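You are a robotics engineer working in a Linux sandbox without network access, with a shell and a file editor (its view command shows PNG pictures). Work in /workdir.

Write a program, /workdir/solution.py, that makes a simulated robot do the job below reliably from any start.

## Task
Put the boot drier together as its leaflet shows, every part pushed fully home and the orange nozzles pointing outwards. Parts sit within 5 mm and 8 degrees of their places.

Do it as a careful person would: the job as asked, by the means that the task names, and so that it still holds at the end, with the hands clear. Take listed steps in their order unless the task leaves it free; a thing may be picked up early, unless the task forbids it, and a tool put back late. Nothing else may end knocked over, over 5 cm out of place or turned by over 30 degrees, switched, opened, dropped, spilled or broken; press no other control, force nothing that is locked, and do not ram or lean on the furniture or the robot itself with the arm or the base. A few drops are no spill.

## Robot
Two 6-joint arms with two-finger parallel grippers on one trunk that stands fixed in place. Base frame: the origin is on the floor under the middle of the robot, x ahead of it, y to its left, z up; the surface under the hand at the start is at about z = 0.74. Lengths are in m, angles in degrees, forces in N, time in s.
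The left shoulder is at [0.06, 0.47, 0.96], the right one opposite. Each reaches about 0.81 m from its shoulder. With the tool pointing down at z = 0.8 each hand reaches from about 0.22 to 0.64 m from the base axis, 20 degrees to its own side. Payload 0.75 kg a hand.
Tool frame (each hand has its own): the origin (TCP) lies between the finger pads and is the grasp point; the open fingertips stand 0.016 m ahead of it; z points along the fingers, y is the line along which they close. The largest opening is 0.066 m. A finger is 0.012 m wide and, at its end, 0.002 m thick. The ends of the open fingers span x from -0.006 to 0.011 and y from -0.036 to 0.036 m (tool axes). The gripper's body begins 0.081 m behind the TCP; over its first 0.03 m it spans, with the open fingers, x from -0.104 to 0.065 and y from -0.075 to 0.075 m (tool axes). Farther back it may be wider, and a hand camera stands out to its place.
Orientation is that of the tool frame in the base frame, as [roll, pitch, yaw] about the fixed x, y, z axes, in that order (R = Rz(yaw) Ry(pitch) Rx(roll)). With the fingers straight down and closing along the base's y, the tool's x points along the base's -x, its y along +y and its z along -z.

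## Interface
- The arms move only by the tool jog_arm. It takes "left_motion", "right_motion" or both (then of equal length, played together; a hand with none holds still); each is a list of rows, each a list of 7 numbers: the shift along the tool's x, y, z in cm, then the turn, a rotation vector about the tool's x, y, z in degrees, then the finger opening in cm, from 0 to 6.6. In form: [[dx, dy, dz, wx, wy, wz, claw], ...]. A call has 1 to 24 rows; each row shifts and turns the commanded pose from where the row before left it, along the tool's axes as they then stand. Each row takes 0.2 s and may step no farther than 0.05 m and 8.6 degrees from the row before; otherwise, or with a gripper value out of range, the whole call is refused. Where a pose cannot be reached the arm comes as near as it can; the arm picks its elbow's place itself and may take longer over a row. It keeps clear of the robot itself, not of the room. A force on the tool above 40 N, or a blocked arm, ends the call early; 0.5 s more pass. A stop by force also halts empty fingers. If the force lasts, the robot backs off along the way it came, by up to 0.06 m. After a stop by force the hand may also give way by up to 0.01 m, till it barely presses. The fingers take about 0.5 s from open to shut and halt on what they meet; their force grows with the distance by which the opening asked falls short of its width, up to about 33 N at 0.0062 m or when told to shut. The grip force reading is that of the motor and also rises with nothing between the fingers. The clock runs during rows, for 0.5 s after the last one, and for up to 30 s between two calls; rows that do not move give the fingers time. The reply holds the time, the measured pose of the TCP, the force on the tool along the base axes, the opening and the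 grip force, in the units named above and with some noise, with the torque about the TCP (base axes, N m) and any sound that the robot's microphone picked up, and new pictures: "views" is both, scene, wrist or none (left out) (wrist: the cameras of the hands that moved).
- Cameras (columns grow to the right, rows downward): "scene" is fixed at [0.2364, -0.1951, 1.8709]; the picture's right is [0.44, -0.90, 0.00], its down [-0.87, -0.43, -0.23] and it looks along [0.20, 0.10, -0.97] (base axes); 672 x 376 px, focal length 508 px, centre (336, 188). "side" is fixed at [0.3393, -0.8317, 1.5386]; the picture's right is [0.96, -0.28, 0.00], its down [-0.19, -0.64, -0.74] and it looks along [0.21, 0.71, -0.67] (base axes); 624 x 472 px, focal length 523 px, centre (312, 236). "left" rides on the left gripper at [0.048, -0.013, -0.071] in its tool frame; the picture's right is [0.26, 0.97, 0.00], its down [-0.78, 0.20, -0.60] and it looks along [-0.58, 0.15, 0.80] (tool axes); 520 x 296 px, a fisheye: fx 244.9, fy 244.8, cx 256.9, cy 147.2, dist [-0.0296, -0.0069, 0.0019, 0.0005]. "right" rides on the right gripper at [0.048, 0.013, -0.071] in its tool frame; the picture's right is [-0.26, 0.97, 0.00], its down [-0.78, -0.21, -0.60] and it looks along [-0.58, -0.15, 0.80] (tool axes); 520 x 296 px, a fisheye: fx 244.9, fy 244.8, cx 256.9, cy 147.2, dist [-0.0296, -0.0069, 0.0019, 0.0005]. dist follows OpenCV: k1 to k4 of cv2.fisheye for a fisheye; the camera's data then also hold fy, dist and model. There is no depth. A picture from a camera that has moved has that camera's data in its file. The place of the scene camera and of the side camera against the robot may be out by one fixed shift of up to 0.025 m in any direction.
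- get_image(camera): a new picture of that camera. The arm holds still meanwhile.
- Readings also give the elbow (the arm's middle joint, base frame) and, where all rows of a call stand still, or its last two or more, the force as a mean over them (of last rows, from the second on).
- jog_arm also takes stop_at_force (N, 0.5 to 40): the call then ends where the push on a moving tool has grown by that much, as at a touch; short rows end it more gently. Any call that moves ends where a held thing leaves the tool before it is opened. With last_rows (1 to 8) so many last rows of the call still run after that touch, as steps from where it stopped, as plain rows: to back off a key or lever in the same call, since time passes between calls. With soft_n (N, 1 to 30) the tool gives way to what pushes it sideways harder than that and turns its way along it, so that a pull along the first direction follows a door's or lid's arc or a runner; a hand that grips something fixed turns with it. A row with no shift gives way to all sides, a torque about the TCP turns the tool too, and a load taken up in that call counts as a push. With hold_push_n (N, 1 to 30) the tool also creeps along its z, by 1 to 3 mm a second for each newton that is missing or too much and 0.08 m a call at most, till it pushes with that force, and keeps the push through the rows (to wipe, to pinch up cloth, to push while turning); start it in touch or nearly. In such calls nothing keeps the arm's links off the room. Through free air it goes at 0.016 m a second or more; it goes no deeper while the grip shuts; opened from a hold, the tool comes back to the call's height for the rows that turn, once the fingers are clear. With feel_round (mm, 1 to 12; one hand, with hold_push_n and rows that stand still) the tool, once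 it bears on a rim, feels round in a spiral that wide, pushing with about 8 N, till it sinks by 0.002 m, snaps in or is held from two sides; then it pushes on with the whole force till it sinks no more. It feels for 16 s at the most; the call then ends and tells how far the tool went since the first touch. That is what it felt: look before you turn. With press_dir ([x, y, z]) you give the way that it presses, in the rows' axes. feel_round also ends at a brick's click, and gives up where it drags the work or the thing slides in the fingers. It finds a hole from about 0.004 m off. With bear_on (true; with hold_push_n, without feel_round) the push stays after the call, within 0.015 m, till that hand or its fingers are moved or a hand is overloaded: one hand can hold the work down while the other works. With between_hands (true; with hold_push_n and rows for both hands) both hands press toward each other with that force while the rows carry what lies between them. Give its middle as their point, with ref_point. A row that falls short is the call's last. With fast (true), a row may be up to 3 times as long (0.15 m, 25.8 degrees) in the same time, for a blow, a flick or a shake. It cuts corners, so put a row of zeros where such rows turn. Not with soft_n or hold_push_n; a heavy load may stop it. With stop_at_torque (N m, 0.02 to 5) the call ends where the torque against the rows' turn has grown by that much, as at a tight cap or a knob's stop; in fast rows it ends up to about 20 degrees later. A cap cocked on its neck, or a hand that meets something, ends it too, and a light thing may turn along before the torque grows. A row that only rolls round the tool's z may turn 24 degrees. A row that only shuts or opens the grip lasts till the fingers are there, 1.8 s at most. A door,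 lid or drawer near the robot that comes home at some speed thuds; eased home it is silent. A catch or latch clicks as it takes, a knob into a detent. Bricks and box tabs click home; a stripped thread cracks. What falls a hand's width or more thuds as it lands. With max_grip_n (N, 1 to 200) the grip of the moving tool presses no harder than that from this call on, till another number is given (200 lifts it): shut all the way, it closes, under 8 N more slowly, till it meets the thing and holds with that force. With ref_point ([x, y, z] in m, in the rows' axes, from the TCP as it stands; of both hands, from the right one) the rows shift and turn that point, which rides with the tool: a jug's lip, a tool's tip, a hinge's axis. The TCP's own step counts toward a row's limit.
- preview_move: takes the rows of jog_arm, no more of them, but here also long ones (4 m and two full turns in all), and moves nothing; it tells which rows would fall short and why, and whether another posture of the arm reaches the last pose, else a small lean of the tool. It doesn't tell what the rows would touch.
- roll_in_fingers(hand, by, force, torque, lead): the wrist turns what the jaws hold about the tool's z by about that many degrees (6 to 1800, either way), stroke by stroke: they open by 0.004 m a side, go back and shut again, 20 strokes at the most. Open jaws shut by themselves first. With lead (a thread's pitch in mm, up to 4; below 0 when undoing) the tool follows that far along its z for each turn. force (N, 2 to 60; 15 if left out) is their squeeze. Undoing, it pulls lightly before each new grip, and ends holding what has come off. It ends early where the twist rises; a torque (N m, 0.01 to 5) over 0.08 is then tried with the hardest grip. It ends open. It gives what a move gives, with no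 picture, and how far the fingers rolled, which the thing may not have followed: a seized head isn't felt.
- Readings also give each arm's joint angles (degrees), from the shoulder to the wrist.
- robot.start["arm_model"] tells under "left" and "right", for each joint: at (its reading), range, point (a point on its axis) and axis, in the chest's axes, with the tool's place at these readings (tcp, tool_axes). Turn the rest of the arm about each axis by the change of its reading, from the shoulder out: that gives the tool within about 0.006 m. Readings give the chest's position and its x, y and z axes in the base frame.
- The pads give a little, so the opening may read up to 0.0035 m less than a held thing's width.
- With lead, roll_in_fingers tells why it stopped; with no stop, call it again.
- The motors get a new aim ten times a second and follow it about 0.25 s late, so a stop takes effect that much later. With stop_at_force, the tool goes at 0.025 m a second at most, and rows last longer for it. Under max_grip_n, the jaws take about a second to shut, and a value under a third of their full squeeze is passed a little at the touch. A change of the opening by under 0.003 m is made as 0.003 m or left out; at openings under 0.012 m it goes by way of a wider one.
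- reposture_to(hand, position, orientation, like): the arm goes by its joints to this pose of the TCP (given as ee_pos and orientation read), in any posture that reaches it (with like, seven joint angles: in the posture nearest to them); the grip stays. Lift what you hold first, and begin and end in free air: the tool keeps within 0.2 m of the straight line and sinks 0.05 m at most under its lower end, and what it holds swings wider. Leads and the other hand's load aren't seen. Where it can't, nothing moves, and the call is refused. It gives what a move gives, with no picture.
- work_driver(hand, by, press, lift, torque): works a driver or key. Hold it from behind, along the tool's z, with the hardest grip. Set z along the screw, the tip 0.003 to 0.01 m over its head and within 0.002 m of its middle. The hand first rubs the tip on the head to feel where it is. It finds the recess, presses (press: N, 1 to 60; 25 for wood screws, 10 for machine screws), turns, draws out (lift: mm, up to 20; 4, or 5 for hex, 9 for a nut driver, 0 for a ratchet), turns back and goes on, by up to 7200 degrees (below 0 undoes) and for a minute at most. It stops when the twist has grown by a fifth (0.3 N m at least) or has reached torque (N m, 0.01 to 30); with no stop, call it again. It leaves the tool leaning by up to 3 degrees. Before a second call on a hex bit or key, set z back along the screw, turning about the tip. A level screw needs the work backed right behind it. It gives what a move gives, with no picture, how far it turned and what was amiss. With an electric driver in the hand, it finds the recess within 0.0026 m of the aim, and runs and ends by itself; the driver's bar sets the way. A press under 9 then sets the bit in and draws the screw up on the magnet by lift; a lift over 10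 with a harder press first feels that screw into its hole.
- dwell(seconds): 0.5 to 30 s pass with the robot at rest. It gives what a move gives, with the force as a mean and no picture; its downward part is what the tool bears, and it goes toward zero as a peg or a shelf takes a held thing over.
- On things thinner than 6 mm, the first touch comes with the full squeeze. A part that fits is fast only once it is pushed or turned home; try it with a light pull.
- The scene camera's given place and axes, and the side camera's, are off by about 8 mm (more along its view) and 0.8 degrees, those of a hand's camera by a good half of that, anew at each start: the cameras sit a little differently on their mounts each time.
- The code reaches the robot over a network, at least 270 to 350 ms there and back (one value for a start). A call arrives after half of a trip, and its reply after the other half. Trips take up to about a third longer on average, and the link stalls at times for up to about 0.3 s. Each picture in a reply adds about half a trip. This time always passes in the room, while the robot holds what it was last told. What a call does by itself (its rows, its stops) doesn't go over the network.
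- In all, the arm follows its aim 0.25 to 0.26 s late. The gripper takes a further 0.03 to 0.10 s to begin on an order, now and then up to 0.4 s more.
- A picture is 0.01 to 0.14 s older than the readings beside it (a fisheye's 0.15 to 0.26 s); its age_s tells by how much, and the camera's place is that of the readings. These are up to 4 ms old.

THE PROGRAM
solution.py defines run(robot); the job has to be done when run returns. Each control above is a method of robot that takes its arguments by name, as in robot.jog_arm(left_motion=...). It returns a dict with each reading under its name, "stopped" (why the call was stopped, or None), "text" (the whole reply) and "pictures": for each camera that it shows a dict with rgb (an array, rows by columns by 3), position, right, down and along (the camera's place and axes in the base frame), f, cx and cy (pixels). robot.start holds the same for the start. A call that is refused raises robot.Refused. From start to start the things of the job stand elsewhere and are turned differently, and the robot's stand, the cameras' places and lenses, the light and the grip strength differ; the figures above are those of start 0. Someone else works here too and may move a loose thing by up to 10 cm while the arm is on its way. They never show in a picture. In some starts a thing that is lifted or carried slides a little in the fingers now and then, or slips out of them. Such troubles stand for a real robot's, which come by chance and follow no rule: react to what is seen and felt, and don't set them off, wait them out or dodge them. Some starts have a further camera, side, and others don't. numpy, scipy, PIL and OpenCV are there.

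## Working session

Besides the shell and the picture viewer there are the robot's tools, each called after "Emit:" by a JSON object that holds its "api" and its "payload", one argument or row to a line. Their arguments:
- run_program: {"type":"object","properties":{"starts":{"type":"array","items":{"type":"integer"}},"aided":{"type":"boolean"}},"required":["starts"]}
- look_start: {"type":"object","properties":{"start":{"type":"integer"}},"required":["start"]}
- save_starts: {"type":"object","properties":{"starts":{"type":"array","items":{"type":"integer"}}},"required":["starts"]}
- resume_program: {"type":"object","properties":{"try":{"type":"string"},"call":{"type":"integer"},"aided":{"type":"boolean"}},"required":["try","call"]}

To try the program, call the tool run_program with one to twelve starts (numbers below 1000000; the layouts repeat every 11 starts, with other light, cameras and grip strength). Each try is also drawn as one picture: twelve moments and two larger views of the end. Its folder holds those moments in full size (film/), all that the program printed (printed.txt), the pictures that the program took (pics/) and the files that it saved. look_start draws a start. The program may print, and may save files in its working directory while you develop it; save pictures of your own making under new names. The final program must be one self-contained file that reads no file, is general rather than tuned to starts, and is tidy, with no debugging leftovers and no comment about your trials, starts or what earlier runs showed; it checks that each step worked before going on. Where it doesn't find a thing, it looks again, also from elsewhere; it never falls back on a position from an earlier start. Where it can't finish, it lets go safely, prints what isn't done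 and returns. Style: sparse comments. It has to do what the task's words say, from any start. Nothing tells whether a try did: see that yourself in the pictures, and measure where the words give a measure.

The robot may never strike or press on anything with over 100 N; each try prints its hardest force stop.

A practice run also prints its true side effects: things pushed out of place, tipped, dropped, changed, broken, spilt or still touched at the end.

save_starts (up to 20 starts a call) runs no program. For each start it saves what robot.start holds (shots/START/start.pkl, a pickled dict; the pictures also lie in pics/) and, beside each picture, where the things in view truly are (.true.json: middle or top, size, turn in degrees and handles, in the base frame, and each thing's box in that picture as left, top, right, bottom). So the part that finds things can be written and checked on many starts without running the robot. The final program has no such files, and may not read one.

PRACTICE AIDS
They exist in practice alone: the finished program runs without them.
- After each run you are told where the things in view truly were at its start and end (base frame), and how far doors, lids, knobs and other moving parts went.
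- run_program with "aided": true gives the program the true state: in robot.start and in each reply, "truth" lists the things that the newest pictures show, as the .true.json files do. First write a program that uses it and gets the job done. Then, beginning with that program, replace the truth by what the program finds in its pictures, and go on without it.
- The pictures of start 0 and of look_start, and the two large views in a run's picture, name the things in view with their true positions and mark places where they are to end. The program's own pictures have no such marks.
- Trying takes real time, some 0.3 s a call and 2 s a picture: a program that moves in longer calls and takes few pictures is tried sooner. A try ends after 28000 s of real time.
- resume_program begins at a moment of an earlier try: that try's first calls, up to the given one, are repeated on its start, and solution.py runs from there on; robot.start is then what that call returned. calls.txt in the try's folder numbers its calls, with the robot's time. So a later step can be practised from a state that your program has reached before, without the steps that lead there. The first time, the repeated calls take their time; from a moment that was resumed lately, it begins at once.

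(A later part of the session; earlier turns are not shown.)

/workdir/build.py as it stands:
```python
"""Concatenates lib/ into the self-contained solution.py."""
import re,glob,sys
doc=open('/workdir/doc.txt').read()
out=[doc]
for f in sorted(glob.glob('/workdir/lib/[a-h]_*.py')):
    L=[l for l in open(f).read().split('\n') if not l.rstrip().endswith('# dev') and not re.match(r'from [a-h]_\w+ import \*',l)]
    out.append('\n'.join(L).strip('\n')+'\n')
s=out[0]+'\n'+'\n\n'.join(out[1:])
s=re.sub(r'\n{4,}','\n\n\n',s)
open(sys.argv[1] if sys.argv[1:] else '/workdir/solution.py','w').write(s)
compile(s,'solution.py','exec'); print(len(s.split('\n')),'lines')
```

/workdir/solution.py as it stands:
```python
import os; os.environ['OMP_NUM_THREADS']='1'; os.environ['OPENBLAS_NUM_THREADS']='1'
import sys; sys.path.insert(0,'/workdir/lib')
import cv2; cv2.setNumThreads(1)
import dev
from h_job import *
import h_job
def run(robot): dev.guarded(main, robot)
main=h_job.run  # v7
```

```bash
cd /workdir && cp -r lib old/v7 && python build.py tmp/built.py && sed -n 1,420p tmp/built.py
```

```text
1912 lines
"""Assembles the boot drier: filter, long pipes, nozzles, short pipes, glove paddles.

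The parts are found and followed by fitting their outlines in the hand cameras' pictures, which also tells how far the
arms' readings are off. The base is first drawn into reach; then each part is fetched, set in by sight, pressed home
and looked at again.
"""

from collections import namedtuple
from itertools import product

import cv2
import numpy as np
from scipy.sparse.csgraph import dijkstra
from scipy.spatial import ConvexHull, cKDTree
from scipy.spatial.transform import Rotation

# ---------------------------------------------------------------- geometry

X, Y, Z = np.eye(3)


def unit(v):
    return v / np.maximum(np.linalg.norm(v, axis=-1, keepdims=True), 1e-12)


def skew(v):
    return np.array([[0, -v[2], v[1]], [v[2], 0, -v[0]], [-v[1], v[0], 0]])


def shift(p):
    T = np.zeros(np.shape(p)[:-1] + (4, 4)) + np.eye(4)
    T[..., :3, 3] = p
    return T


def turn(axis, degrees):
    K, a = np.zeros((4, 4)), np.radians(degrees)[..., None, None]
    K[:3, :3] = skew(axis)
    return np.eye(4) + np.sin(a) * K + (1 - np.cos(a)) * (K @ K)


def pose(R, p=(0, 0, 0)):
    T = shift(p)
    T[:3, :3] = R
    return T


def small(d):
    return pose(cv2.Rodrigues(np.array(d[3:], float))[0], d[:3])


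def gap(A, B):
    """The shift and the rotation vector that lead from pose A to pose B, along A's axes."""
    D = inv(A) @ B
    return np.r_[D[:3, 3], Rotation.from_matrix(D[:3, :3]).as_rotvec()]


def inv(T):
    return np.linalg.inv(T)


def apply(T, P):
    return P @ T[:3, :3].T + T[:3, 3] if T.ndim == 2 else P @ T[:, :3, :3].swapaxes(1, 2) + T[:, None, :3, 3]


def adjoint(T):
    A = np.zeros((6, 6))
    A[:3, :3] = A[3:, 3:] = T[:3, :3]
    A[:3, 3:] = skew(T[:3, 3]) @ T[:3, :3]
    return A


def heading(v):
    return np.degrees(np.arctan2(v[..., 1], v[..., 0]))


def lean(T):
    return np.degrees(np.arccos(np.clip(T[..., 2, 2], -1, 1)))


def spread(mm, degrees):
    return np.diag(np.r_[np.ones(3) * mm / 1000, np.radians(np.ones(3) * degrees)] ** 2)


def world_spread(T, mm, degrees):
    """A spread that is given along the world's axes, along those of T."""
    A = adjoint(pose(T[:3, :3].T))
    return A @ spread(mm, degrees) @ A.T


def between(A, B, step):
    d = gap(A, B)
    n = int(np.ceil(max(np.linalg.norm(d[:3]) / step, np.linalg.norm(d[3:]) * 0.3 / step, 1)))
    return np.array([A @ small(d * k / n) for k in range(1, n + 1)])


class Chain:
    """Kinematics of an arm with a spherical wrist, from its shoulder."""
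    USED = [0, 1, 3, 4, 5, 6]

    def __init__(self, start, side):
        model = start["arm_model"][side]
        chest = pose(np.array(start["chest axes"]).T, start["chest position"])
        at = apply(chest, np.array([*model["point"], model["tcp"]]))
        self.shoulder, self.limits = at[1], np.array(model["range"])[self.USED]
        self.upper, self.fore, self.hand = (np.linalg.norm(at[a] - at[b]) for a, b in ((1, 3), (3, 5), (5, 7)))
        self.axis = Z * np.sign(model["axis"][0][2])
        self.bend = np.degrees(np.arccos((at[3] - at[1])[2] / self.upper)) - model["at"][1]

    def links(self, q):
        """Poses of the upper arm, the forearm, the wrist and the tool."""
        q = np.moveaxis(q, -1, 0)
        upper = turn(self.axis, q[0]) @ turn(Y, q[1] + self.bend)
        fore = upper @ shift(Z * self.upper) @ turn(Y, q[2] - self.bend)
        wrist = fore @ shift(Z * self.fore) @ turn(self.axis, q[3]) @ turn(Y, q[4])
        return upper, fore, wrist, wrist @ turn(self.axis, q[5]) @ shift(Z * self.hand)

    def tool(self, q):
        return self.links(q)[3]

    def rates(self, q):
        """The tool's motion along its own axes for a degree of each joint."""
        D = inv(self.tool(q)) @ self.tool(q + np.eye(6) * 1e-3)
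        return np.vstack([D[:, :3, 3].T, D[:, 2, 1], D[:, 0, 2], D[:, 1, 0]]) / 1e-3

    def solve(self, T, reserve=0.0):
        """Joint angles for tool poses, short of the full stretch by a reserve, and the reach that is left."""
        w, a, b = T[..., :3, 3] - T[..., :3, 2] * self.hand, self.upper, self.fore
        left = a + b - np.linalg.norm(w, axis=-1)
        d = a + b - np.maximum(left, reserve)
        acos = lambda c: np.degrees(np.arccos(np.clip(c, -1, 1)))
        lift = acos(w[..., 2] / d) - acos((d * d + a * a - b * b) / (2 * a * d)) - self.bend
        elbow = acos((d * d - a * a - b * b) / (2 * a * b)) + self.bend
        M, s = turn(Y, -lift - elbow) @ turn(Z, -heading(w)) @ T, self.axis[2]
        roll = heading(M[..., 2, :2] * [-1, 1])
        return np.stack([s * heading(w), lift, elbow, s * heading(M[..., :2, 2]), acos(M[..., 2, 2]), s * roll], -1), left


# ---------------------------------------------------------------- shapes, built in mm

DARK, LIGHT, ORANGE, TEAL, GREEN = range(5)
BASE_TOP, SPIGOT, LONG, SHORT = 55.0, 19.5, 158.0, 88.0


def ring(a, b, r, z, x=0.0, y=0.0):
    """Corners of a rounded rectangle, a by b."""
    t = np.radians(np.add.outer([0, 90, 180, 270], [0, 30, 60, 90] if r > 0 else [45]))
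    c = np.array([[1, 1], [-1, 1], [-1, -1], [1, -1]])[:, None] * [a / 2 - r, b / 2 - r]
    p = (c + r * np.stack([np.cos(t), np.sin(t)], -1)).reshape(-1, 2) + [x, y]
    return np.c_[p, np.full(len(p), z)]


def upright(width, low, high, x, y):
    return np.array([[x + s * width / 2, y, z] for s, z in ((-1, low), (1, low), (1, high), (-1, high))])


class Shape:
    """Convex solids, with points along their edges and along the borders of their marks."""

    def __init__(self, tone, step=3.0):
        self.tone, self.step, self.solids, self.boxes, self.corners, self.rows = tone, step, [], [], [], []

    def edge(self, a, b, n1, n2, out, tone):
        length = np.linalg.norm(b - a)
        n = max(1, int(round(length / self.step)))
        for t in (np.arange(n) + 0.5) / n:
            self.rows.append([*(a + (b - a) * t) / 1000, *unit(b - a), *n1, *n2, *out, tone, length / n / 1000])

    def solid(self, *rings, edges=True):
        V = np.vstack(rings).astype(float)
        hull = ConvexHull(V)
        planes = hull.equations[np.unique(hull.equations.round(4), axis=0, return_index=True)[1]]
        self.solids.append((planes[:, :3], planes[:, 3] / 1000))
        self.boxes.append(np.array([V.max(0) + V.min(0), V.max(0) - V.min(0)]) / 2000)
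        self.corners.append(V / 1000)
        for i, (corners, neighbours) in enumerate(zip(hull.simplices, hull.neighbors)):
            for k, j in enumerate(neighbours):
                n1, n2 = hull.equations[i, :3], hull.equations[j, :3]
                if edges and j > i and n1 @ n2 < 0.99999:
                    self.edge(V[corners[k - 1]], V[corners[k - 2]], n1, n2, n1 + n2, self.tone)
        return self

    def mark(self, V, normal, tone=DARK, sides=None, inward=False):
        for k in range(len(V)) if sides is None else sides:
            a, b = V[k], V[(k + 1) % len(V)]
            out = unit(np.cross(b - a, normal))
            self.edge(a, b, normal, normal, out * np.sign(out @ (a - V.mean(0))) * (-1 if inward else 1), tone)
        return self

    def spigot(self, x, y, z):
        top = z + SPIGOT
        self.solid(ring(34.5, 26.5, 3, z, x, y), ring(34.5, 26.5, 3, top - 2, x, y), ring(30.5, 22.5, 2, top, x, y))
        for at, width in ((-12.4, 4.2), (-6, 3.5), (0, 3.5), (6, 3.5), (12.4, 4.2)):
            self.mark(ring(width, 21, 0, top - 1.4, x + at, y), Z)
        return self

    def done(self):
        A = np.array(self.rows).reshape(-1, 17)
        self.P, self.D, self.N1, self.N2, self.out = (A[:, i:i + 3] for i in range(0, 15, 3))
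        self.tones, self.length = A[:, 15].astype(int), A[:, 16]
        self.flat, self.V = np.all(self.N1 == self.N2, axis=1), np.vstack(self.corners)
        self.middle = np.average([b[0] for b in self.boxes], 0, [b[1].prod() for b in self.boxes])
        return self


def base_shape():
    S = Shape(LIGHT, 4.0).solid(ring(240, 150, 8, 3), ring(240, 150, 8, BASE_TOP - 4), ring(232, 142, 6, BASE_TOP),
                                ring(234, 144, 6, 0))
    for x in (-70, 70):
        S.spigot(x, -40, BASE_TOP).spigot(x, 40, BASE_TOP)
    return S.mark(ring(14.5, 70.4, 0, BASE_TOP), Z).mark(upright(201, 12, 41.5, 0, -75), -Y).done()


def pipe_shape(height):
    return Shape(DARK).solid(ring(42, 34, 5, 0), ring(42, 34, 5, height - SPIGOT)).spigot(0, 0, height - SPIGOT).done()


def paddle_shape():
    R = [ring(*r) for r in ((42, 34, 5, 0), (42, 34, 5, 23), (53.5, 16, 5, 41), (54.2, 15.5, 5, 71),
                            (45.5, 13.5, 5, 82), (23, 8.5, 3, 88))]
    S = Shape(TEAL).solid(*R[:2]).solid(*R[1:3]).solid(*R[2:])
    for side in (-1, 1):
        for x in (-15, -5, 5, 15):
            S.mark(upright(2.6, 46, 70, x, side * 8), side * Y, sides=(1, 3))
    return S.done()


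def nozzle_shape():
    def section(outer, inner, width, r=4.5, rim=0.0):
        a, b = np.array([outer[0], 0, outer[1]]), np.array([inner[0], 0, inner[1]])
        p = ring(np.linalg.norm(b - a) - 2 * rim, width - 2 * rim, r, 0)
        return (a + b) / 2 + p[:, :1] * unit(b - a) + p[:, 1:2] * Y

    mouth = ((38.5, 77.5), (49, 54), 31.5)
    R = [ring(42, 34, 4.5, 0), ring(42, 34, 4.5, 23), section((-17, 43), (20.5, 30), 34), section((-5, 58), (24, 39.5), 36),
         section((12.5, 69), (30, 44), 35), section(*mouth)]
    S = Shape(ORANGE)
    for a, b in zip(R, R[1:]):
        S.solid(a, b)
    return S.mark(section(*mouth, 0, 2.5), unit(np.array([23.5, 0, 10.5]))).done()


def filter_shape():
    S = Shape(GREEN, 2.5).solid(ring(14, 70, 1.5, 0), ring(14, 70, 1.5, 38.5), ring(11.5, 67.5, 1, 40))
    S.solid(ring(11.7, 36, 2, 40), ring(11.7, 36, 2, 57.5), ring(7.7, 32, 1, 60))
    for side in (-1, 1):
        S.mark(upright(58, 6, 35.5, 0, side * 7)[:, [1, 0, 2]], side * X, GREEN, inward=True)
    return S.done()


def fingers_shape(width):
    S = Shape(DARK, 2.0)
    for side in (-1, 1):
        place = lambda points: (np.array(points) + Y * width * 500) * [1, side, 1]
        S.solid(place([(x, y, 16) for x in (-3.1, 6.9) for y in (0, 2.25)]),
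                place([(18.6, 24.7, -40), (18.6, 26, -40), (-27.7, 6.8, -56), (-27.7, 33.5, -56), (18.6, 8, -56), (18.6, 26, -56)]))
        S.solid(place([(17.4 + 9 * np.cos(a), y, -49.8 + 9 * np.sin(a)) for a in np.arange(18) * np.pi / 9 for y in (8, 26)]))
        S.solid(place([(x, y, z) for x in (-16, 18) for y in (7, 27) for z in (-57, -85)]), edges=False)
    return S.done()


def block_shape(*boxes):
    """Boxes (x from, x to, y from, y to, z from, z to) that hide things or stand in the way."""
    S = Shape(DARK)
    for b in boxes:
        S.solid([(x, y, z) for x in b[:2] for y in b[2:4] for z in b[4:]], edges=False)
    return S.done()


class Solid:
    def __init__(self, T, shape):
        self.T, self.shape = T, shape


def cast(origin, rays, bodies):
    """Distance, body number and tone of the first solid that each ray meets."""
    far, who = np.full(len(rays), np.inf), np.full(len(rays), -1)
    for k, body in enumerate(bodies):
        o, D = (origin - body.T[:3, 3]) @ body.T[:3, :3], rays @ body.T[:3, :3]
        for (N, d), (middle, half) in zip(body.shape.solids, body.shape.boxes):
            along = D @ (middle - o)
            i = np.flatnonzero((middle - o) @ (middle - o) - np.maximum(along, 0) ** 2 < half @ half)
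            if len(i):
                slope = D[i] @ N.T
                s = -(N @ o + d) / np.where(np.abs(slope) < 1e-9, 1e-9, slope)
                enter = np.where(slope < -1e-9, s, -np.inf).max(1)
                leave = np.where(slope >= -1e-9, s, np.inf).min(1)
                hit = (enter < leave) & (enter > 0) & (enter < far[i])
                far[i[hit]], who[i[hit]] = enter[hit], k
    return far, who, np.array([b.shape.tone for b in bodies] + [-1])[who]


def distance(points, bodies):
    """How far points are from the nearest of these bodies, at the least, and up to 0.1 m."""
    far = np.full(points.shape[:-1], 0.1)
    for body in bodies:
        P = (points - body.T[:3, 3]) @ body.T[:3, :3]
        near = np.all((P > body.shape.V.min(0) - 0.1) & (P < body.shape.V.max(0) + 0.1), axis=-1)
        P = P[near]
        for (N, d), (middle, half) in zip(body.shape.solids, body.shape.boxes) if len(P) else ():
            outside = np.linalg.norm(np.maximum(np.abs(P - middle) - half, 0), axis=-1)
            close = outside < 0.04
            outside[close] = np.maximum((P[close] @ N.T + d).max(-1), outside[close] - (outside[close] == 0))
            far[near] = np.minimum(far[near], outside)
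    return far


# ---------------------------------------------------------------- belief: one Kalman filter over all poses


class Frame:
    """An uncertain pose in the frame of its parent (None: the world)."""
    hidden_below = -1.0

    def __init__(self, parent, value, shape=None):
        self.parent, self.value, self.shape = parent, value, shape

    def local(self):
        return self.value

    def nudged(self, value, d):
        return value @ small(d)

    def rates(self):
        return np.eye(6)

    def line(self):
        return [self] + (self.parent.line() if self.parent else [])


class Joints(Frame):
    """The tool's pose by the joint readings, which are off by uncertain offsets."""

    def __init__(self, parent, chain):
        super().__init__(parent, np.zeros(6))
        self.chain, self.q = chain, np.zeros(6)

    def local(self):
        return self.chain.tool(self.q + self.value)

    def nudged(self, value, d):
        return value + d

    def rates(self):
        return self.chain.rates(self.q + self.value)


class Belief:
    def __init__(self):
        self.frames, self.P = [], np.zeros((0, 0))

    def slot(self, frame):
        k = self.frames.index(frame)
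        return slice(6 * k, 6 * k + 6)

    def add(self, frame, cov):
        self.frames.append(frame)
        self.P = np.pad(self.P, (0, 6))
        self.loosen(frame, cov)
        self.refresh()
        return frame

    def drop(self, frame):
        self.P = np.delete(np.delete(self.P, self.slot(frame), 0), self.slot(frame), 1)
        self.frames.remove(frame)

    def refresh(self):
        for f in sorted(self.frames, key=lambda f: len(f.line())):
            f.T = f.parent.T @ f.local() if f.parent else f.local()

    def loosen(self, frame, cov, keep=1.0):
        s = self.slot(frame)
        self.P[s] *= keep
        self.P[:, s] *= keep
        self.P[s, s] += cov

    def rates(self, a, b):
        """How b's pose in a's frame changes with the errors, along b's axes."""
        G, ours, theirs = np.zeros((6, len(self.P))), b.line(), a.line() if a else []
        for f in set(ours) ^ set(theirs):
            G[:, self.slot(f)] = adjoint(inv(b.T) @ f.T) @ f.rates() * (1 if f in ours else -1)
        return G

    def doubt(self, a, b):
        G = self.rates(a, b)
        return G @ self.P @ G.T

    def values(self):
        return [f.value for f in self.frames]

    def correct(self, values, d):
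        for f, value, step in zip(self.frames, values, d.reshape(-1, 6)):
            f.value = f.nudged(value, step)
        self.refresh()

    def turn_round(self, frame):
        signs = np.ones(len(self.P))
        signs[self.slot(frame)] = [-1, -1, 1] * 2
        self.P, frame.value = self.P * np.outer(signs, signs), frame.value @ turn(Z, 180)
        self.refresh()

    def hang(self, frame, parent):
        """From now on the frame moves with this parent."""
        A = np.eye(len(self.P))
        A[self.slot(frame)] = self.rates(parent, frame)
        self.P = A @ self.P @ A.T
        frame.parent, frame.value = parent, inv(parent.T) @ frame.T if parent else frame.T

    def assume(self, a, b, T, cov):
        """Takes in that b, as seen from a, stands where the world pose T now is."""
        G = self.rates(a, b)
        gain = np.linalg.solve(G @ self.P @ G.T + cov, G @ self.P).T
        self.P = self.P - gain @ G @ self.P
        self.P = (self.P + self.P.T) / 2
        self.correct(self.values(), gain @ gap(b.T, T))


# ---------------------------------------------------------------- pictures

MIX = np.array([[-1 / 3] * 3, [1 / 3] * 3, [1, -0.3, -0.7], [-1, 0.6, 0.4], [-0.6, 1, -0.4]], np.float32)
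```

```bash
cd /workdir && sed -n 421,880p tmp/built.py
```

```text
TABLE = 0.74
MODEL_ERROR = spread(0.2, 0.2)


def camera_pose(picture):
    axes = np.array([picture["right"], picture["down"], picture["along"]]).T
    return pose(Rotation.from_matrix(axes).as_matrix(), picture["position"])


class View:
    def __init__(self, picture, eye):
        self.eye, self.maps = eye, {}
        self.rgb = cv2.GaussianBlur(np.asarray(picture["rgb"], np.float32), (0, 0), 0.6)
        self.size = np.array(self.rgb.shape[1::-1])
        self.f = np.array([picture["f"], picture.get("fy", picture["f"])])
        self.c = np.array([picture["cx"], picture["cy"]]) - 0.5
        self.dist = picture["dist"] if picture.get("model") == "fisheye" else None

    def bend(self, t):
        return t * (1 + sum(k * t ** (2 * i + 2) for i, k in enumerate(self.dist)))

    def project(self, points):
        P = (points - self.eye.T[:3, 3]) @ self.eye.T[:3, :3]
        if self.dist is None:
            return P[..., :2] / np.maximum(P[..., 2:], 1e-3) * self.f + self.c
        r = np.maximum(np.hypot(P[..., :1], P[..., 1:2]), 1e-9)
        return P[..., :2] / r * self.bend(np.minimum(np.arctan2(r, P[..., 2:]), 1.5)) * self.f + self.c

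    def rays(self, U):
        p = (U - self.c) / self.f
        if self.dist is None:
            return unit(np.c_[p, np.ones(len(p))]) @ self.eye.T[:3, :3].T
        r = np.maximum(np.linalg.norm(p, axis=1), 1e-9)
        t = r.copy()
        for _ in range(6):
            t += r - self.bend(t)
        return np.c_[p / r[:, None] * np.sin(t)[:, None], np.cos(t)] @ self.eye.T[:3, :3].T

    def inside(self, U):
        ok = np.all((U > 4) & (U < self.size - 5), axis=-1)
        return ok if self.dist is None else ok & (np.linalg.norm((U - self.c) / self.f, axis=-1) < 1.0)

    def slopes(self, T, P):
        """Pixels of a body's points, and how they change along the body's axes."""
        U = self.project(apply(T, P + np.eye(4, 3, -1)[:, None] * 1e-5))
        return U[0], np.moveaxis(U[1:] - U[0], 0, -1) / 1e-5

    def colours(self, U):
        U = U.astype(np.float32)
        return cv2.remap(self.rgb, U[..., 0], U[..., 1], cv2.INTER_CUBIC, borderMode=cv2.BORDER_REPLICATE)

    def lookup(self, image, U, *layer):
        p = np.clip(U + 0.5, 0, self.size - 1).astype(int)
        return image[(*layer, p[..., 1], p[..., 0])]

    def response(self, tone):
        """For 16 directions: how well an edge of this tone near each pixel agrees with that direction."""
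        if tone not in self.maps:
            F = cv2.GaussianBlur(self.rgb, (0, 0), 0.7) @ MIX[tone]
            level = cv2.blur(self.rgb.mean(2), (5, 5)) + 30
            gx, gy = (-cv2.Sobel(F, cv2.CV_32F, i, 1 - i) / 8 / level for i in (1, 0))
            g = np.hypot(gx, gy) + 1e-6
            power, gx, gy = g * g / (g * g + 0.035 ** 2), gx / g, gy / g
            M = np.zeros((16, *g.shape), np.float32)
            for k, a in enumerate(np.arange(16) * np.pi / 8):
                agree = np.clip((gx * float(np.cos(a)) + gy * float(np.sin(a)) - 0.8) * 6, 0, 1)
                M[k, 1:-1, 1:-1] = cv2.GaussianBlur(agree * power, (0, 0), 1.0)[1:-1, 1:-1]
            self.maps[tone] = M
        return self.maps[tone]

    def likeness(self, tone):
        """How well each pixel's colour suits a tone; the tone None stands for any strong colour."""
        if "tones" not in self.maps:
            ramp = lambda v, a, b: np.clip((v - a) / (b - a), 0, 1)
            U = self.project(np.stack(np.meshgrid(np.arange(0.25, 0.7, 0.01), np.arange(-0.6, 0.6, 0.01), TABLE), -1))
            table = np.r_[self.lookup(self.rgb, U[self.inside(U)]).mean(1), 130.0]
            level = self.rgb.mean(2) / np.median(table[table > 0.6 * np.percentile(table, 70)])
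            grey = np.median(np.vstack([self.rgb[(level > 0.15) & (level < 0.55)], [[50.0] * 3]]), 0) + 5
            C = self.rgb * (grey.mean() / grey)
            r, g, b = C = np.moveaxis(C / (C.sum(2, keepdims=True) + 20), -1, 0)
            plain, yellow = ramp(np.ptp(C, axis=0), 0.16, 0.10), (g - b) * (0.6 - 0.3 * ramp(self.rgb[..., 0], 225, 245))
            self.maps["tones"] = [ramp(level, 0.7, 0.52) * plain, ramp(level, 1.15, 1.35) * plain,
                                  ramp(r - g, 0.06, 0.11) * ramp(r - b, 0.13, 0.2) * ramp(r - g - yellow, -0.01, 0.02),
                                  ramp(np.minimum(g, b + 0.02) - r, 0.09, 0.14), ramp(g - np.maximum(r, b), 0.04, 0.08), 1 - plain]
        return self.maps["tones"][-1 if tone is None else tone]


def sector(n):
    return np.round(heading(n) / 22.5).astype(int) % 16


def rim(view, body):
    """The edge points of a body that face the camera: indices, pixels, outward normals and weights."""
    S = body.shape
    look = unit(apply(inv(body.T), view.eye.T[:3, 3]) - S.P)
    f1, f2 = (look * S.N1).sum(1), (look * S.N2).sum(1)
    i = np.flatnonzero(np.where(S.flat, f1 > 0.3, f1 * f2 < 0) & (S.P[:, 2] > body.hidden_below))
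    U, J = view.slopes(body.T, S.P[i])
    t = np.einsum("nij,nj->ni", J, S.D[i])
    n = unit(t)[:, ::-1] * [1, -1]
    n *= np.sign(np.einsum("nij,nj,ni->n", J, S.out[i], n))[:, None]
    return i, U, n, np.minimum(np.linalg.norm(t, axis=1) * S.length[i] / 3, 1.5)


def outline(view, body, others=()):
    """Those of them that should show in the picture."""
    found = rim(view, body)
    i, U, n, w = (a[view.inside(found[1])] for a in found)
    S, eye = body.shape, view.eye.T[:3, 3]
    rays = view.rays(np.vstack([U - 0.5 * n, U + n, U + 3 * n]))
    far, who, tone = (a.reshape(3, -1) for a in cast(eye, rays, [body] + [b for b in others if b is not body]))
    dist = np.linalg.norm(apply(body.T, S.P[i]) - eye, axis=1)
    seen = (who[0] == 0) & (far[0] > dist - 0.004) & (far[1] > dist - 0.006) & ((far[2] > dist - 0.006) | (who[2] == 0))
    keep = seen & (S.flat[i] | np.all((who[1:] != 0) & (tone[1:] != S.tones[i]), axis=0))
    return i[keep], U[keep], n[keep], w[keep]


def silhouette(view, body, border):
    """A stamp that averages inside a body's picture, less a border round it, and its corner from the body's middle."""
    S = body.shape
    U = np.clip(view.project(apply(body.T, S.V)) - view.project(apply(body.T, S.middle)), -250, 250)
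    corner = np.floor(U.min(0)).astype(int) - border
    inner = np.zeros((np.ceil(U.max(0)).astype(int) - corner + border + 1)[::-1], np.float32)
    for V in np.split((U - corner) * 16, np.cumsum([len(c) for c in S.corners])[:-1]):
        cv2.fillConvexPoly(inner, cv2.convexHull(V.astype(np.int32)), 1.0, shift=4)
    outer = cv2.dilate(inner, np.ones((2 * border + 1,) * 2)) - inner
    return inner / inner.sum() - 0.7 * outer / outer.sum(), corner


def edges_near(view, U, n, tones, reach):
    """Up to three edges of the right tone along each normal: offsets and strengths."""
    s = np.arange(-reach - 1.5, reach + 2, 1.0)
    line, side = U[:, None] + s[None, :, None] * n[:, None], n[:, None, ::-1] * [1, -1]
    C = (view.colours(line - side) + view.colours(line) + view.colours(line + side)) / 3
    F, level = np.einsum("nsc,nc->ns", C, MIX[tones]), C.mean(2)
    g = F[:, :-1] - F[:, 1:]
    a, b, c = g[:, :-2], g[:, 1:-1], g[:, 2:]
    contrast = np.where((b > a) & (b >= c) & (b > 0), b / ((level[:, 1:-2] + level[:, 2:-1]) / 2 + 30), 0)
    at = s[1:-2] + 0.5 + np.clip(0.5 * (a - c) / np.minimum(a - 2 * b + c, -1e-6), -0.5, 0.5)
    best = np.argsort(-contrast, axis=1)[:, :3]
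    contrast = np.take_along_axis(contrast, best, 1)
    return np.take_along_axis(at, best, 1), contrast ** 3 / (contrast ** 3 + 0.04 ** 3)


class Fit:
    """Moves the belief until the bodies' outlines lie on the picture's edges; ends with keep()."""

    def __init__(self, belief, view, bodies, others):
        self.belief, self.view, self.bodies, self.others = belief, view, bodies, others
        G = np.vstack([belief.rates(view.eye, b) for b in bodies])
        root = np.linalg.cholesky(G @ belief.P @ G.T + np.eye(len(G)) * 1e-12)
        self.gain = np.linalg.solve(root, G @ belief.P).T
        self.root = dict(zip(bodies, np.split(root, len(bodies))))
        self.start, self.z = belief.values(), np.zeros(len(G))
        self.terms, self.hits, self.shown = {}, dict.fromkeys(bodies, 0.0), dict.fromkeys(bodies, 0.0)

    def go(self, z):
        self.z = z
        self.belief.correct(self.start, self.gain @ z)

    def solve(self, terms):
        H, g = np.eye(len(self.z)), self.z.copy()
        for body, (Hb, gb) in terms.items():
            H, g = H + self.root[body].T @ Hb @ self.root[body], g + self.root[body].T @ gb
        self.go(self.z - np.linalg.solve(H, g))
        return H

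    def refine(self, widths):
        for width in widths:
            found, self.terms = {}, {}
            for body in self.bodies:
                i, U, n, w = outline(self.view, body, self.others)
                self.hits[body], self.shown[body] = 0.0, w.sum()
                if len(i):
                    at, power = edges_near(self.view, U, n, body.shape.tones[i], int(np.ceil(2.5 * width + 1)))
                    found[body] = body.shape.P[i], n, w, (U * n).sum(1)[:, None] + at, power
            for _ in range(3):
                for body, (P, n, w, at, power) in found.items():
                    U, J = self.view.slopes(body.T, P)
                    r = (U * n).sum(1)[:, None] - at
                    like = power * np.exp(-0.5 * (r / width) ** 2)
                    share = like / (like.sum(1, keepdims=True) + 0.15) * w[:, None] / (2 * width) ** 2
                    g = np.einsum("ni,nij->nj", n, J)
                    J = np.c_[g, np.cross(P, g)]
                    self.terms[body] = J.T @ (J * share.sum(1)[:, None]), J.T @ (share * r).sum(1)
                    self.hits[body] = w @ (power * np.exp(-0.5 * r ** 2)).max(1)
                last = self.z
                self.solve(self.terms)
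        self.go(last)
        self.evidence = sum(self.hits.values()) - 0.35 * sum(self.shown.values()) - 0.5 * self.z @ self.z
        return self

    def search(self, tries=3, span=3.0):
        """Slides the outlines along the three most uncertain ways and refines the best places."""
        found = []
        for body in self.bodies:
            i, U, n, w = outline(self.view, body, self.others)
            P = body.shape.P[i]
            J = self.view.slopes(body.T, P)[1]
            found.append((U, np.concatenate([J, np.cross(P[:, None], J)], -1) @ self.root[body], n, w, body.shape.tones[i]))
        U, A, N, W, tones = map(np.concatenate, zip(*found))
        if W.sum() < 5:
            return self.refine([1.0])
        pick = np.searchsorted(np.cumsum(W), (np.arange(160) + 0.5) / 160 * W.sum())
        _, size, ways = np.linalg.svd(A[pick].reshape(320, -1) / np.sqrt(160), full_matrices=False)
        size, ways = size[:3], ways[:3]
        step = max(1.5, (np.prod(2 * span * size + 1.5) / 40000) ** (1 / 3))
        grid = np.stack(np.meshgrid(*[np.arange(-int(span * s / step), int(span * s / step) + 1) * step / s for s in size]), -1)
        grid = grid[(grid * grid).sum(-1) <= span ** 2]
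        score = -0.64 * (grid * grid).sum(1)
        for k in pick:
            score += self.view.lookup(self.view.response(tones[k])[sector(N[k])], U[k] + grid @ (A[k] @ ways.T).T)
        results = []
        for attempt in range(2 * tries):
            if attempt % 2 == 0:
                z = grid[np.argmax(score)]
                score[np.linalg.norm((grid - z) * size, axis=1) < 4] = -np.inf
            self.go(z @ ways)
            self.refine((6.0, 4.0, 2.5, 1.5, 0.8) if attempt % 2 else (2.0, 1.3, 0.8))
            results.append((self.evidence, self.z, self.terms, dict(self.hits), dict(self.shown)))
            if sum(self.hits.values()) > 0.72 * sum(self.shown.values()) or (attempt % 2 and not np.isfinite(score.max())):
                break
        self.evidence, z, self.terms, self.hits, self.shown = max(results, key=lambda r: r[0])
        self.go(z)
        return self

    def quality(self, body):
        return self.hits[body] / (self.shown[body] + 2)

    def keep(self, bodies=()):
        """Takes in what was measured of these bodies, and forgets the rest."""
        terms = {}
        for body in bodies:
            H, g = self.terms[body]
            damp = np.linalg.inv(np.eye(6) + H @ MODEL_ERROR)
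            terms[body] = damp @ H, damp @ g
        H = self.solve(terms)
        P = self.belief.P - self.gain @ (np.eye(len(H)) - np.linalg.inv(H)) @ self.gain.T
        self.belief.P = (P + P.T) / 2


# ---------------------------------------------------------------- arms

SIDES, OPEN, EMPTY = ("left", "right"), 0.066, 0.004
DOWN, PAD = np.diag([-1.0, 1, -1, 1]), 0.008 * Z
TOUCH = 8.5  # N upward, more than the joints' friction feigns
# Per joint, in degrees: how far the command stands from the reading by weight (sag), and by friction (play).
SAG_AND_PLAY = np.array([(0, 0.2), (-0.9, 0.55), (-0.6, 0.4), (0, 0.13), (0, 0.13), (0, 0.3)])
STIFFNESS = np.array([1.2, 5, 5, 1, 1, 0.5])  # N m per degree
FLEX = spread(1.2, 0.3)
FAST, SLOW, CREEP = 0.035, 0.01, 0.002  # m per row
# Balls (x, y, z, radius) round a finger and round the rest of the hand.
FINGER = np.array([(2, 1, 13, 4), (1.5, 3, 5, 6.5), (0.5, 6, -6, 9), (-1, 10, -20, 13), (8, 16, -38, 13), (-10, 16, -38, 13),
                   (14, 19, -55, 15), (-15, 19, -55, 15), (0, 21, -76, 22)]) / 1000
HAND = np.array([(0, y, -98, 23) for y in (-55, -28, 0, 28, 55)]
                + [(52, 0, -80, 22), (32, 0, -105, 18), (-82, 0, -105, 30), (-48, 0, -118, 22),
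                   (0, 0, -130, 38), (0, 0, -165, 35), (0, 0, -200, 42)]) / 1000
HAND_SHAPE = block_shape((-22, 22, -72, 72, -118, -81), (-104, -58, -23, 23, -128, -83), (-60, 0, -16, 16, -135, -100),
                         (-32, 32, -36, 36, -235, -115))
LINK_SHAPE = block_shape((-32, 32, -38, 38, -35, 300))


def hand_balls(T, width):
    """Centres and radii of balls round the fingers and the hand, for several poses."""
    aside = np.multiply.outer(np.ones(len(T)) * width / 2, Y)
    C = [apply(T @ shift(side * aside), FINGER[:, :3] * [1, side, 1]) for side in (1, -1)]
    return np.concatenate([*C, apply(T, HAND[:, :3])], 1), np.r_[FINGER[:, 3], FINGER[:, 3], HAND[:, 3]]


class Arm:
    """One arm: its readings, its command, and what is believed of its true pose."""

    def __init__(self, robot, side, belief):
        self.robot, self.side, self.belief = robot, side, belief
        self.chain = Chain(robot.start, side)
        self.root = belief.add(Frame(None, shift(self.chain.shoulder)), spread(3, 0.5))
        self.joints = belief.add(Joints(self.root, self.chain), np.diag([1.3, 1.3, 1.3, 2.6, 2.6, 2.6]) ** 2)
        self.hand = belief.add(Frame(self.joints, np.eye(4)), FLEX)
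        self.mount = inv(self.reading(robot.start)) @ camera_pose(robot.start["pictures"][side])
        self.eye = belief.add(Frame(self.hand, self.mount), spread(4.5, 0.5))
        self.opening, self.width, self.held, self.other, self.adrift = OPEN, None, None, None, True
        self.sag, self.play = SAG_AND_PLAY.T.copy()
        self.unsure = np.array([np.diag([0.3, play / 2]) ** 2 for play in self.play])
        self.read(robot.start)
        self.aim = self.q + self.sag

    @property
    def q(self):
        return self.joints.q

    def reading(self, reply):
        R = Rotation.from_euler("xyz", reply[self.side + "_orientation"], degrees=True).as_matrix()
        return pose(R, reply[self.side + "_ee_pos"])

    def stand(self, T):
        """Takes in a reading of the tool's pose."""
        q = self.chain.solve(shift(-self.chain.shoulder) @ T)[0]
        keep = np.exp(-np.linalg.norm((q - self.q) * [1, 1, 1, 0.5, 0.5, 0.3]) / 30)
        self.joints.q = q
        self.hand.value = small(gap(np.eye(4), self.hand.value) * keep)
        self.belief.loosen(self.hand, FLEX * (1 - keep ** 2), keep)
        self.belief.refresh()

    def read(self, reply):
        self.reply, self.force = reply, np.array(reply[self.side + "_contact_force"])
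        self.squeeze = reply[self.side + "_grasp_force"]
        width = reply[self.side + "_gripper_width"]
        if self.width is None or abs(width - self.width) > 0.0003:
            self.width, self.hand.shape = width, fingers_shape(width)
        self.stand(self.reading(reply))

    def tool(self, q):
        return self.root.T @ self.chain.tool(q + self.joints.value) @ self.hand.value

    def solve(self, T):
        """Readings that bring the tool to these true poses, and how much room they leave (below 0: none)."""
        q, left = self.chain.solve(inv(self.root.T) @ T @ inv(self.hand.value), 0.002)
        bent = q[..., 4] - 14
        q = q - self.joints.value
        free = np.minimum(q - self.chain.limits[:, 0], self.chain.limits[:, 1] - q).min(-1) - 5
        return q, np.minimum((left - 0.005) / 0.025, np.minimum(free, bent) / 15)

    def balls(self, q, width=None):
        """Centres and radii of balls round the fingers, the hand and the forearm."""
        _, fore, _, T = (self.root.T @ link for link in self.chain.links(np.atleast_2d(q) + self.joints.value))
        C, r = hand_balls(T @ self.hand.value, self.opening if width is None else width)
        return np.concatenate([C, apply(fore, np.outer([0, 0.06, 0.12, 0.18, 0.24], Z))], 1), np.r_[r, [0.045] * 5]

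    def solids(self, q=None):
        upper, fore, _, T = (self.root.T @ link for link in self.chain.links((self.q if q is None else q) + self.joints.value))
        return [Solid(upper, LINK_SHAPE), Solid(fore, LINK_SHAPE), Solid(T, HAND_SHAPE), Solid(T, self.hand.shape)]

    def rows(self, aims):
        poses = self.chain.tool(np.array([self.aim, *aims]))
        steps = [gap(A, B) for A, B in zip(poses, poses[1:])]
        return [[*map(float, d[:3] * 100), *map(float, np.degrees(d[3:])), self.opening * 100] for d in steps]

    def jog(self, rows, **options):
        self.read(self.robot.jog_arm(**{self.side + "_motion": rows}, views="none", **options))
        if self.reply["stopped"]:
            self.aim, self.adrift, self.other.adrift = self.q + self.sag, True, True
        return not self.reply["stopped"] and not (self.held and self.width < EMPTY)

    def rest(self, n=1):
        return [[0.0] * 6 + [self.opening * 100]] * n

    def drive(self, aims, pace=FAST):
        """Takes the command through these joint angles. False if the arm was stopped."""
        fine = [self.aim]
        for aim in aims:
            line = self.chain.tool(np.linspace(fine[-1], aim, 9))
            moves = np.array([gap(A, B) for A, B in zip(line, line[1:])]).reshape(8, 2, 3)
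            n = (np.linalg.norm(moves, axis=2) / [pace, 3.6 * pace]).max() * 8
            fine += list(np.linspace(fine[-1], aim, int(n) + 2)[1:])
        for k in range(1, len(fine), 23):
            rows = self.rows(fine[k:k + 23])
            self.aim = fine[k:k + 23][-1]
            if not self.jog(rows + self.rest()):
                return False
        return True

    def aims(self, path):
        """Commands for a path of readings, with the play taken up beforehand."""
        aims, slack = [], self.aim - self.q - self.sag
        for a, b in zip([self.q, *path], path):
            before, slack = slack, np.where(np.abs(b - a) > 0.015, self.play * np.sign(b - a), slack)
            aims += [a + self.sag + slack] * bool(np.abs(slack - before).max() > 0.3) + [b + self.sag + slack]
        return aims

    def follow(self, path, pace=FAST):
        """Goes through these readings in free air, and learns sag and play from where it ends."""
        began, aims = self.q, self.aims(path)
        if not self.drive(aims, pace) or self.force[2] > TOUCH:
            return False
        if np.abs(self.q - path[-1]).max() > 3:
            self.aim, self.adrift = self.q + self.sag, True
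            return np.linalg.norm(gap(self.hand.T, self.tool(path[-1])) * [1, 1, 1, 0.3, 0.3, 0.3]) < 0.025
        way, load = np.sign(aims[-1] - path[-1] - self.sag), self.aim - self.q
        self.unsure[:, 0, 0] += (0.03 + min(0.012 * np.linalg.norm(self.q - began), 0.25)) ** 2
        for j in range(6):
            pushed = (load[j] - self.sag[j]) * way[j] > self.play[j]
            if abs(self.q[j] - began[j]) > 0.2 and abs(path[-1][j] - began[j]) > 0.015 or pushed:
                h = np.array([1, way[j]])
                gain = self.unsure[j] @ h / (h @ self.unsure[j] @ h + 0.06 ** 2)
                step = gain * np.clip(load[j] - self.sag[j] - self.play[j] * way[j], -1.2, 1.2)
                self.sag[j], self.play[j] = self.sag[j] + step[0], np.clip(self.play[j] + step[1], 0.03, 1.1)
                self.unsure[j] -= np.outer(gain, h @ self.unsure[j])
        return True

    def slide(self, T, pace=SLOW):
        """Goes straight to a true pose."""
        return self.follow(self.solve(between(self.hand.T, T, 0.02))[0], pace)

    def push(self, T, force, point, pace):
        """Goes toward a true pose in touch with something, bending the joints' springs for a force at a point."""
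        J = adjoint(shift(-point) @ self.hand.T) @ self.joints.rates()
        path, bent = self.solve(between(self.hand.T, T, 0.02))[0], np.degrees(force @ J[:3]) / STIFFNESS
        if not force.any():
            return self.drive(self.aims(path), pace)
        self.adrift |= bool(np.linalg.norm(J[:3] @ bent) > 0.03)
        return self.drive(path + self.sag + bent + self.play * np.clip((path[-1] - self.q) / 0.2, -1, 1), pace)

    def feel(self):
        """Feels round on the rim that the held part bears on, and pushes it in where it sinks."""
        load = self.aim - self.q
        if self.jog(self.rest(2), hold_push_n=8, feel_round=5, press_dir=(-self.hand.T[2, :3]).tolist()):
            self.aim, self.adrift = self.q + load, True

    def trim(self, T, point, tolerance):
        """A small step toward a pose, judged at a point, that spares the heavy joints a change of direction."""
        A = adjoint(shift(-point) @ self.hand.T) / tolerance[:, None]
        e, J = A @ gap(self.hand.T, T), A @ self.joints.rates()
        best = (np.inf, None)
        for mask in range(8):
            free = [j for j in range(6) if not mask >> j & 1]
            step = np.zeros(6)
            step[free] = np.linalg.solve(J[:, free].T @ J[:, free] + 0.5 * np.eye(len(free)), J[:, free].T @ e)
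            crossing = np.abs(self.play * np.sign(step) - (self.aim - self.q - self.sag))[free]
            cost = np.sum((e - J @ step) ** 2) + np.sum(((0.03 + 0.15 * crossing) * np.linalg.norm(J[:, free], axis=0)) ** 2)
            best = min(best, (cost, mask, step))
        return self.follow([self.q + best[2]], CREEP)

    def miss(self, T, point):
        """What is left to go to a pose, at a point and along the world's axes."""
        return adjoint(shift(-point) @ self.hand.T) @ gap(self.hand.T, T)

    def settle(self, T, point, tolerance, tries=3):
        for _ in range(tries):
            miss = self.miss(T, point)
            if np.all(np.abs(miss) < tolerance):
                break
            far = np.linalg.norm(miss[:3]) > 0.012 or np.linalg.norm(miss[3:]) > 0.07
            if not (self.slide(T) if far else self.trim(T, point, tolerance)):
                return False
        return True

    def relax(self):
        """Takes the command back to where the arm stands."""
        return self.drive([self.q + self.sag], SLOW)

    def anchor(self):
        """Sets the command anew, in free air, after something has shifted it."""
        aim = self.q + self.sag
        T = shift(self.chain.shoulder) @ self.chain.tool(aim)
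        try:
            self.read(self.robot.reposture_to(
                hand=self.side, position=T[:3, 3].tolist(), like=np.insert(aim, 2, 0).tolist(),
                orientation=Rotation.from_matrix(T[:3, :3]).as_euler("xyz", degrees=True).tolist()))
            self.aim, self.adrift = aim, False
        except self.robot.Refused:
            pass

    def grip(self, opening):
        self.opening = opening
        return self.jog(self.rest(3))


# ---------------------------------------------------------------- the parts
```

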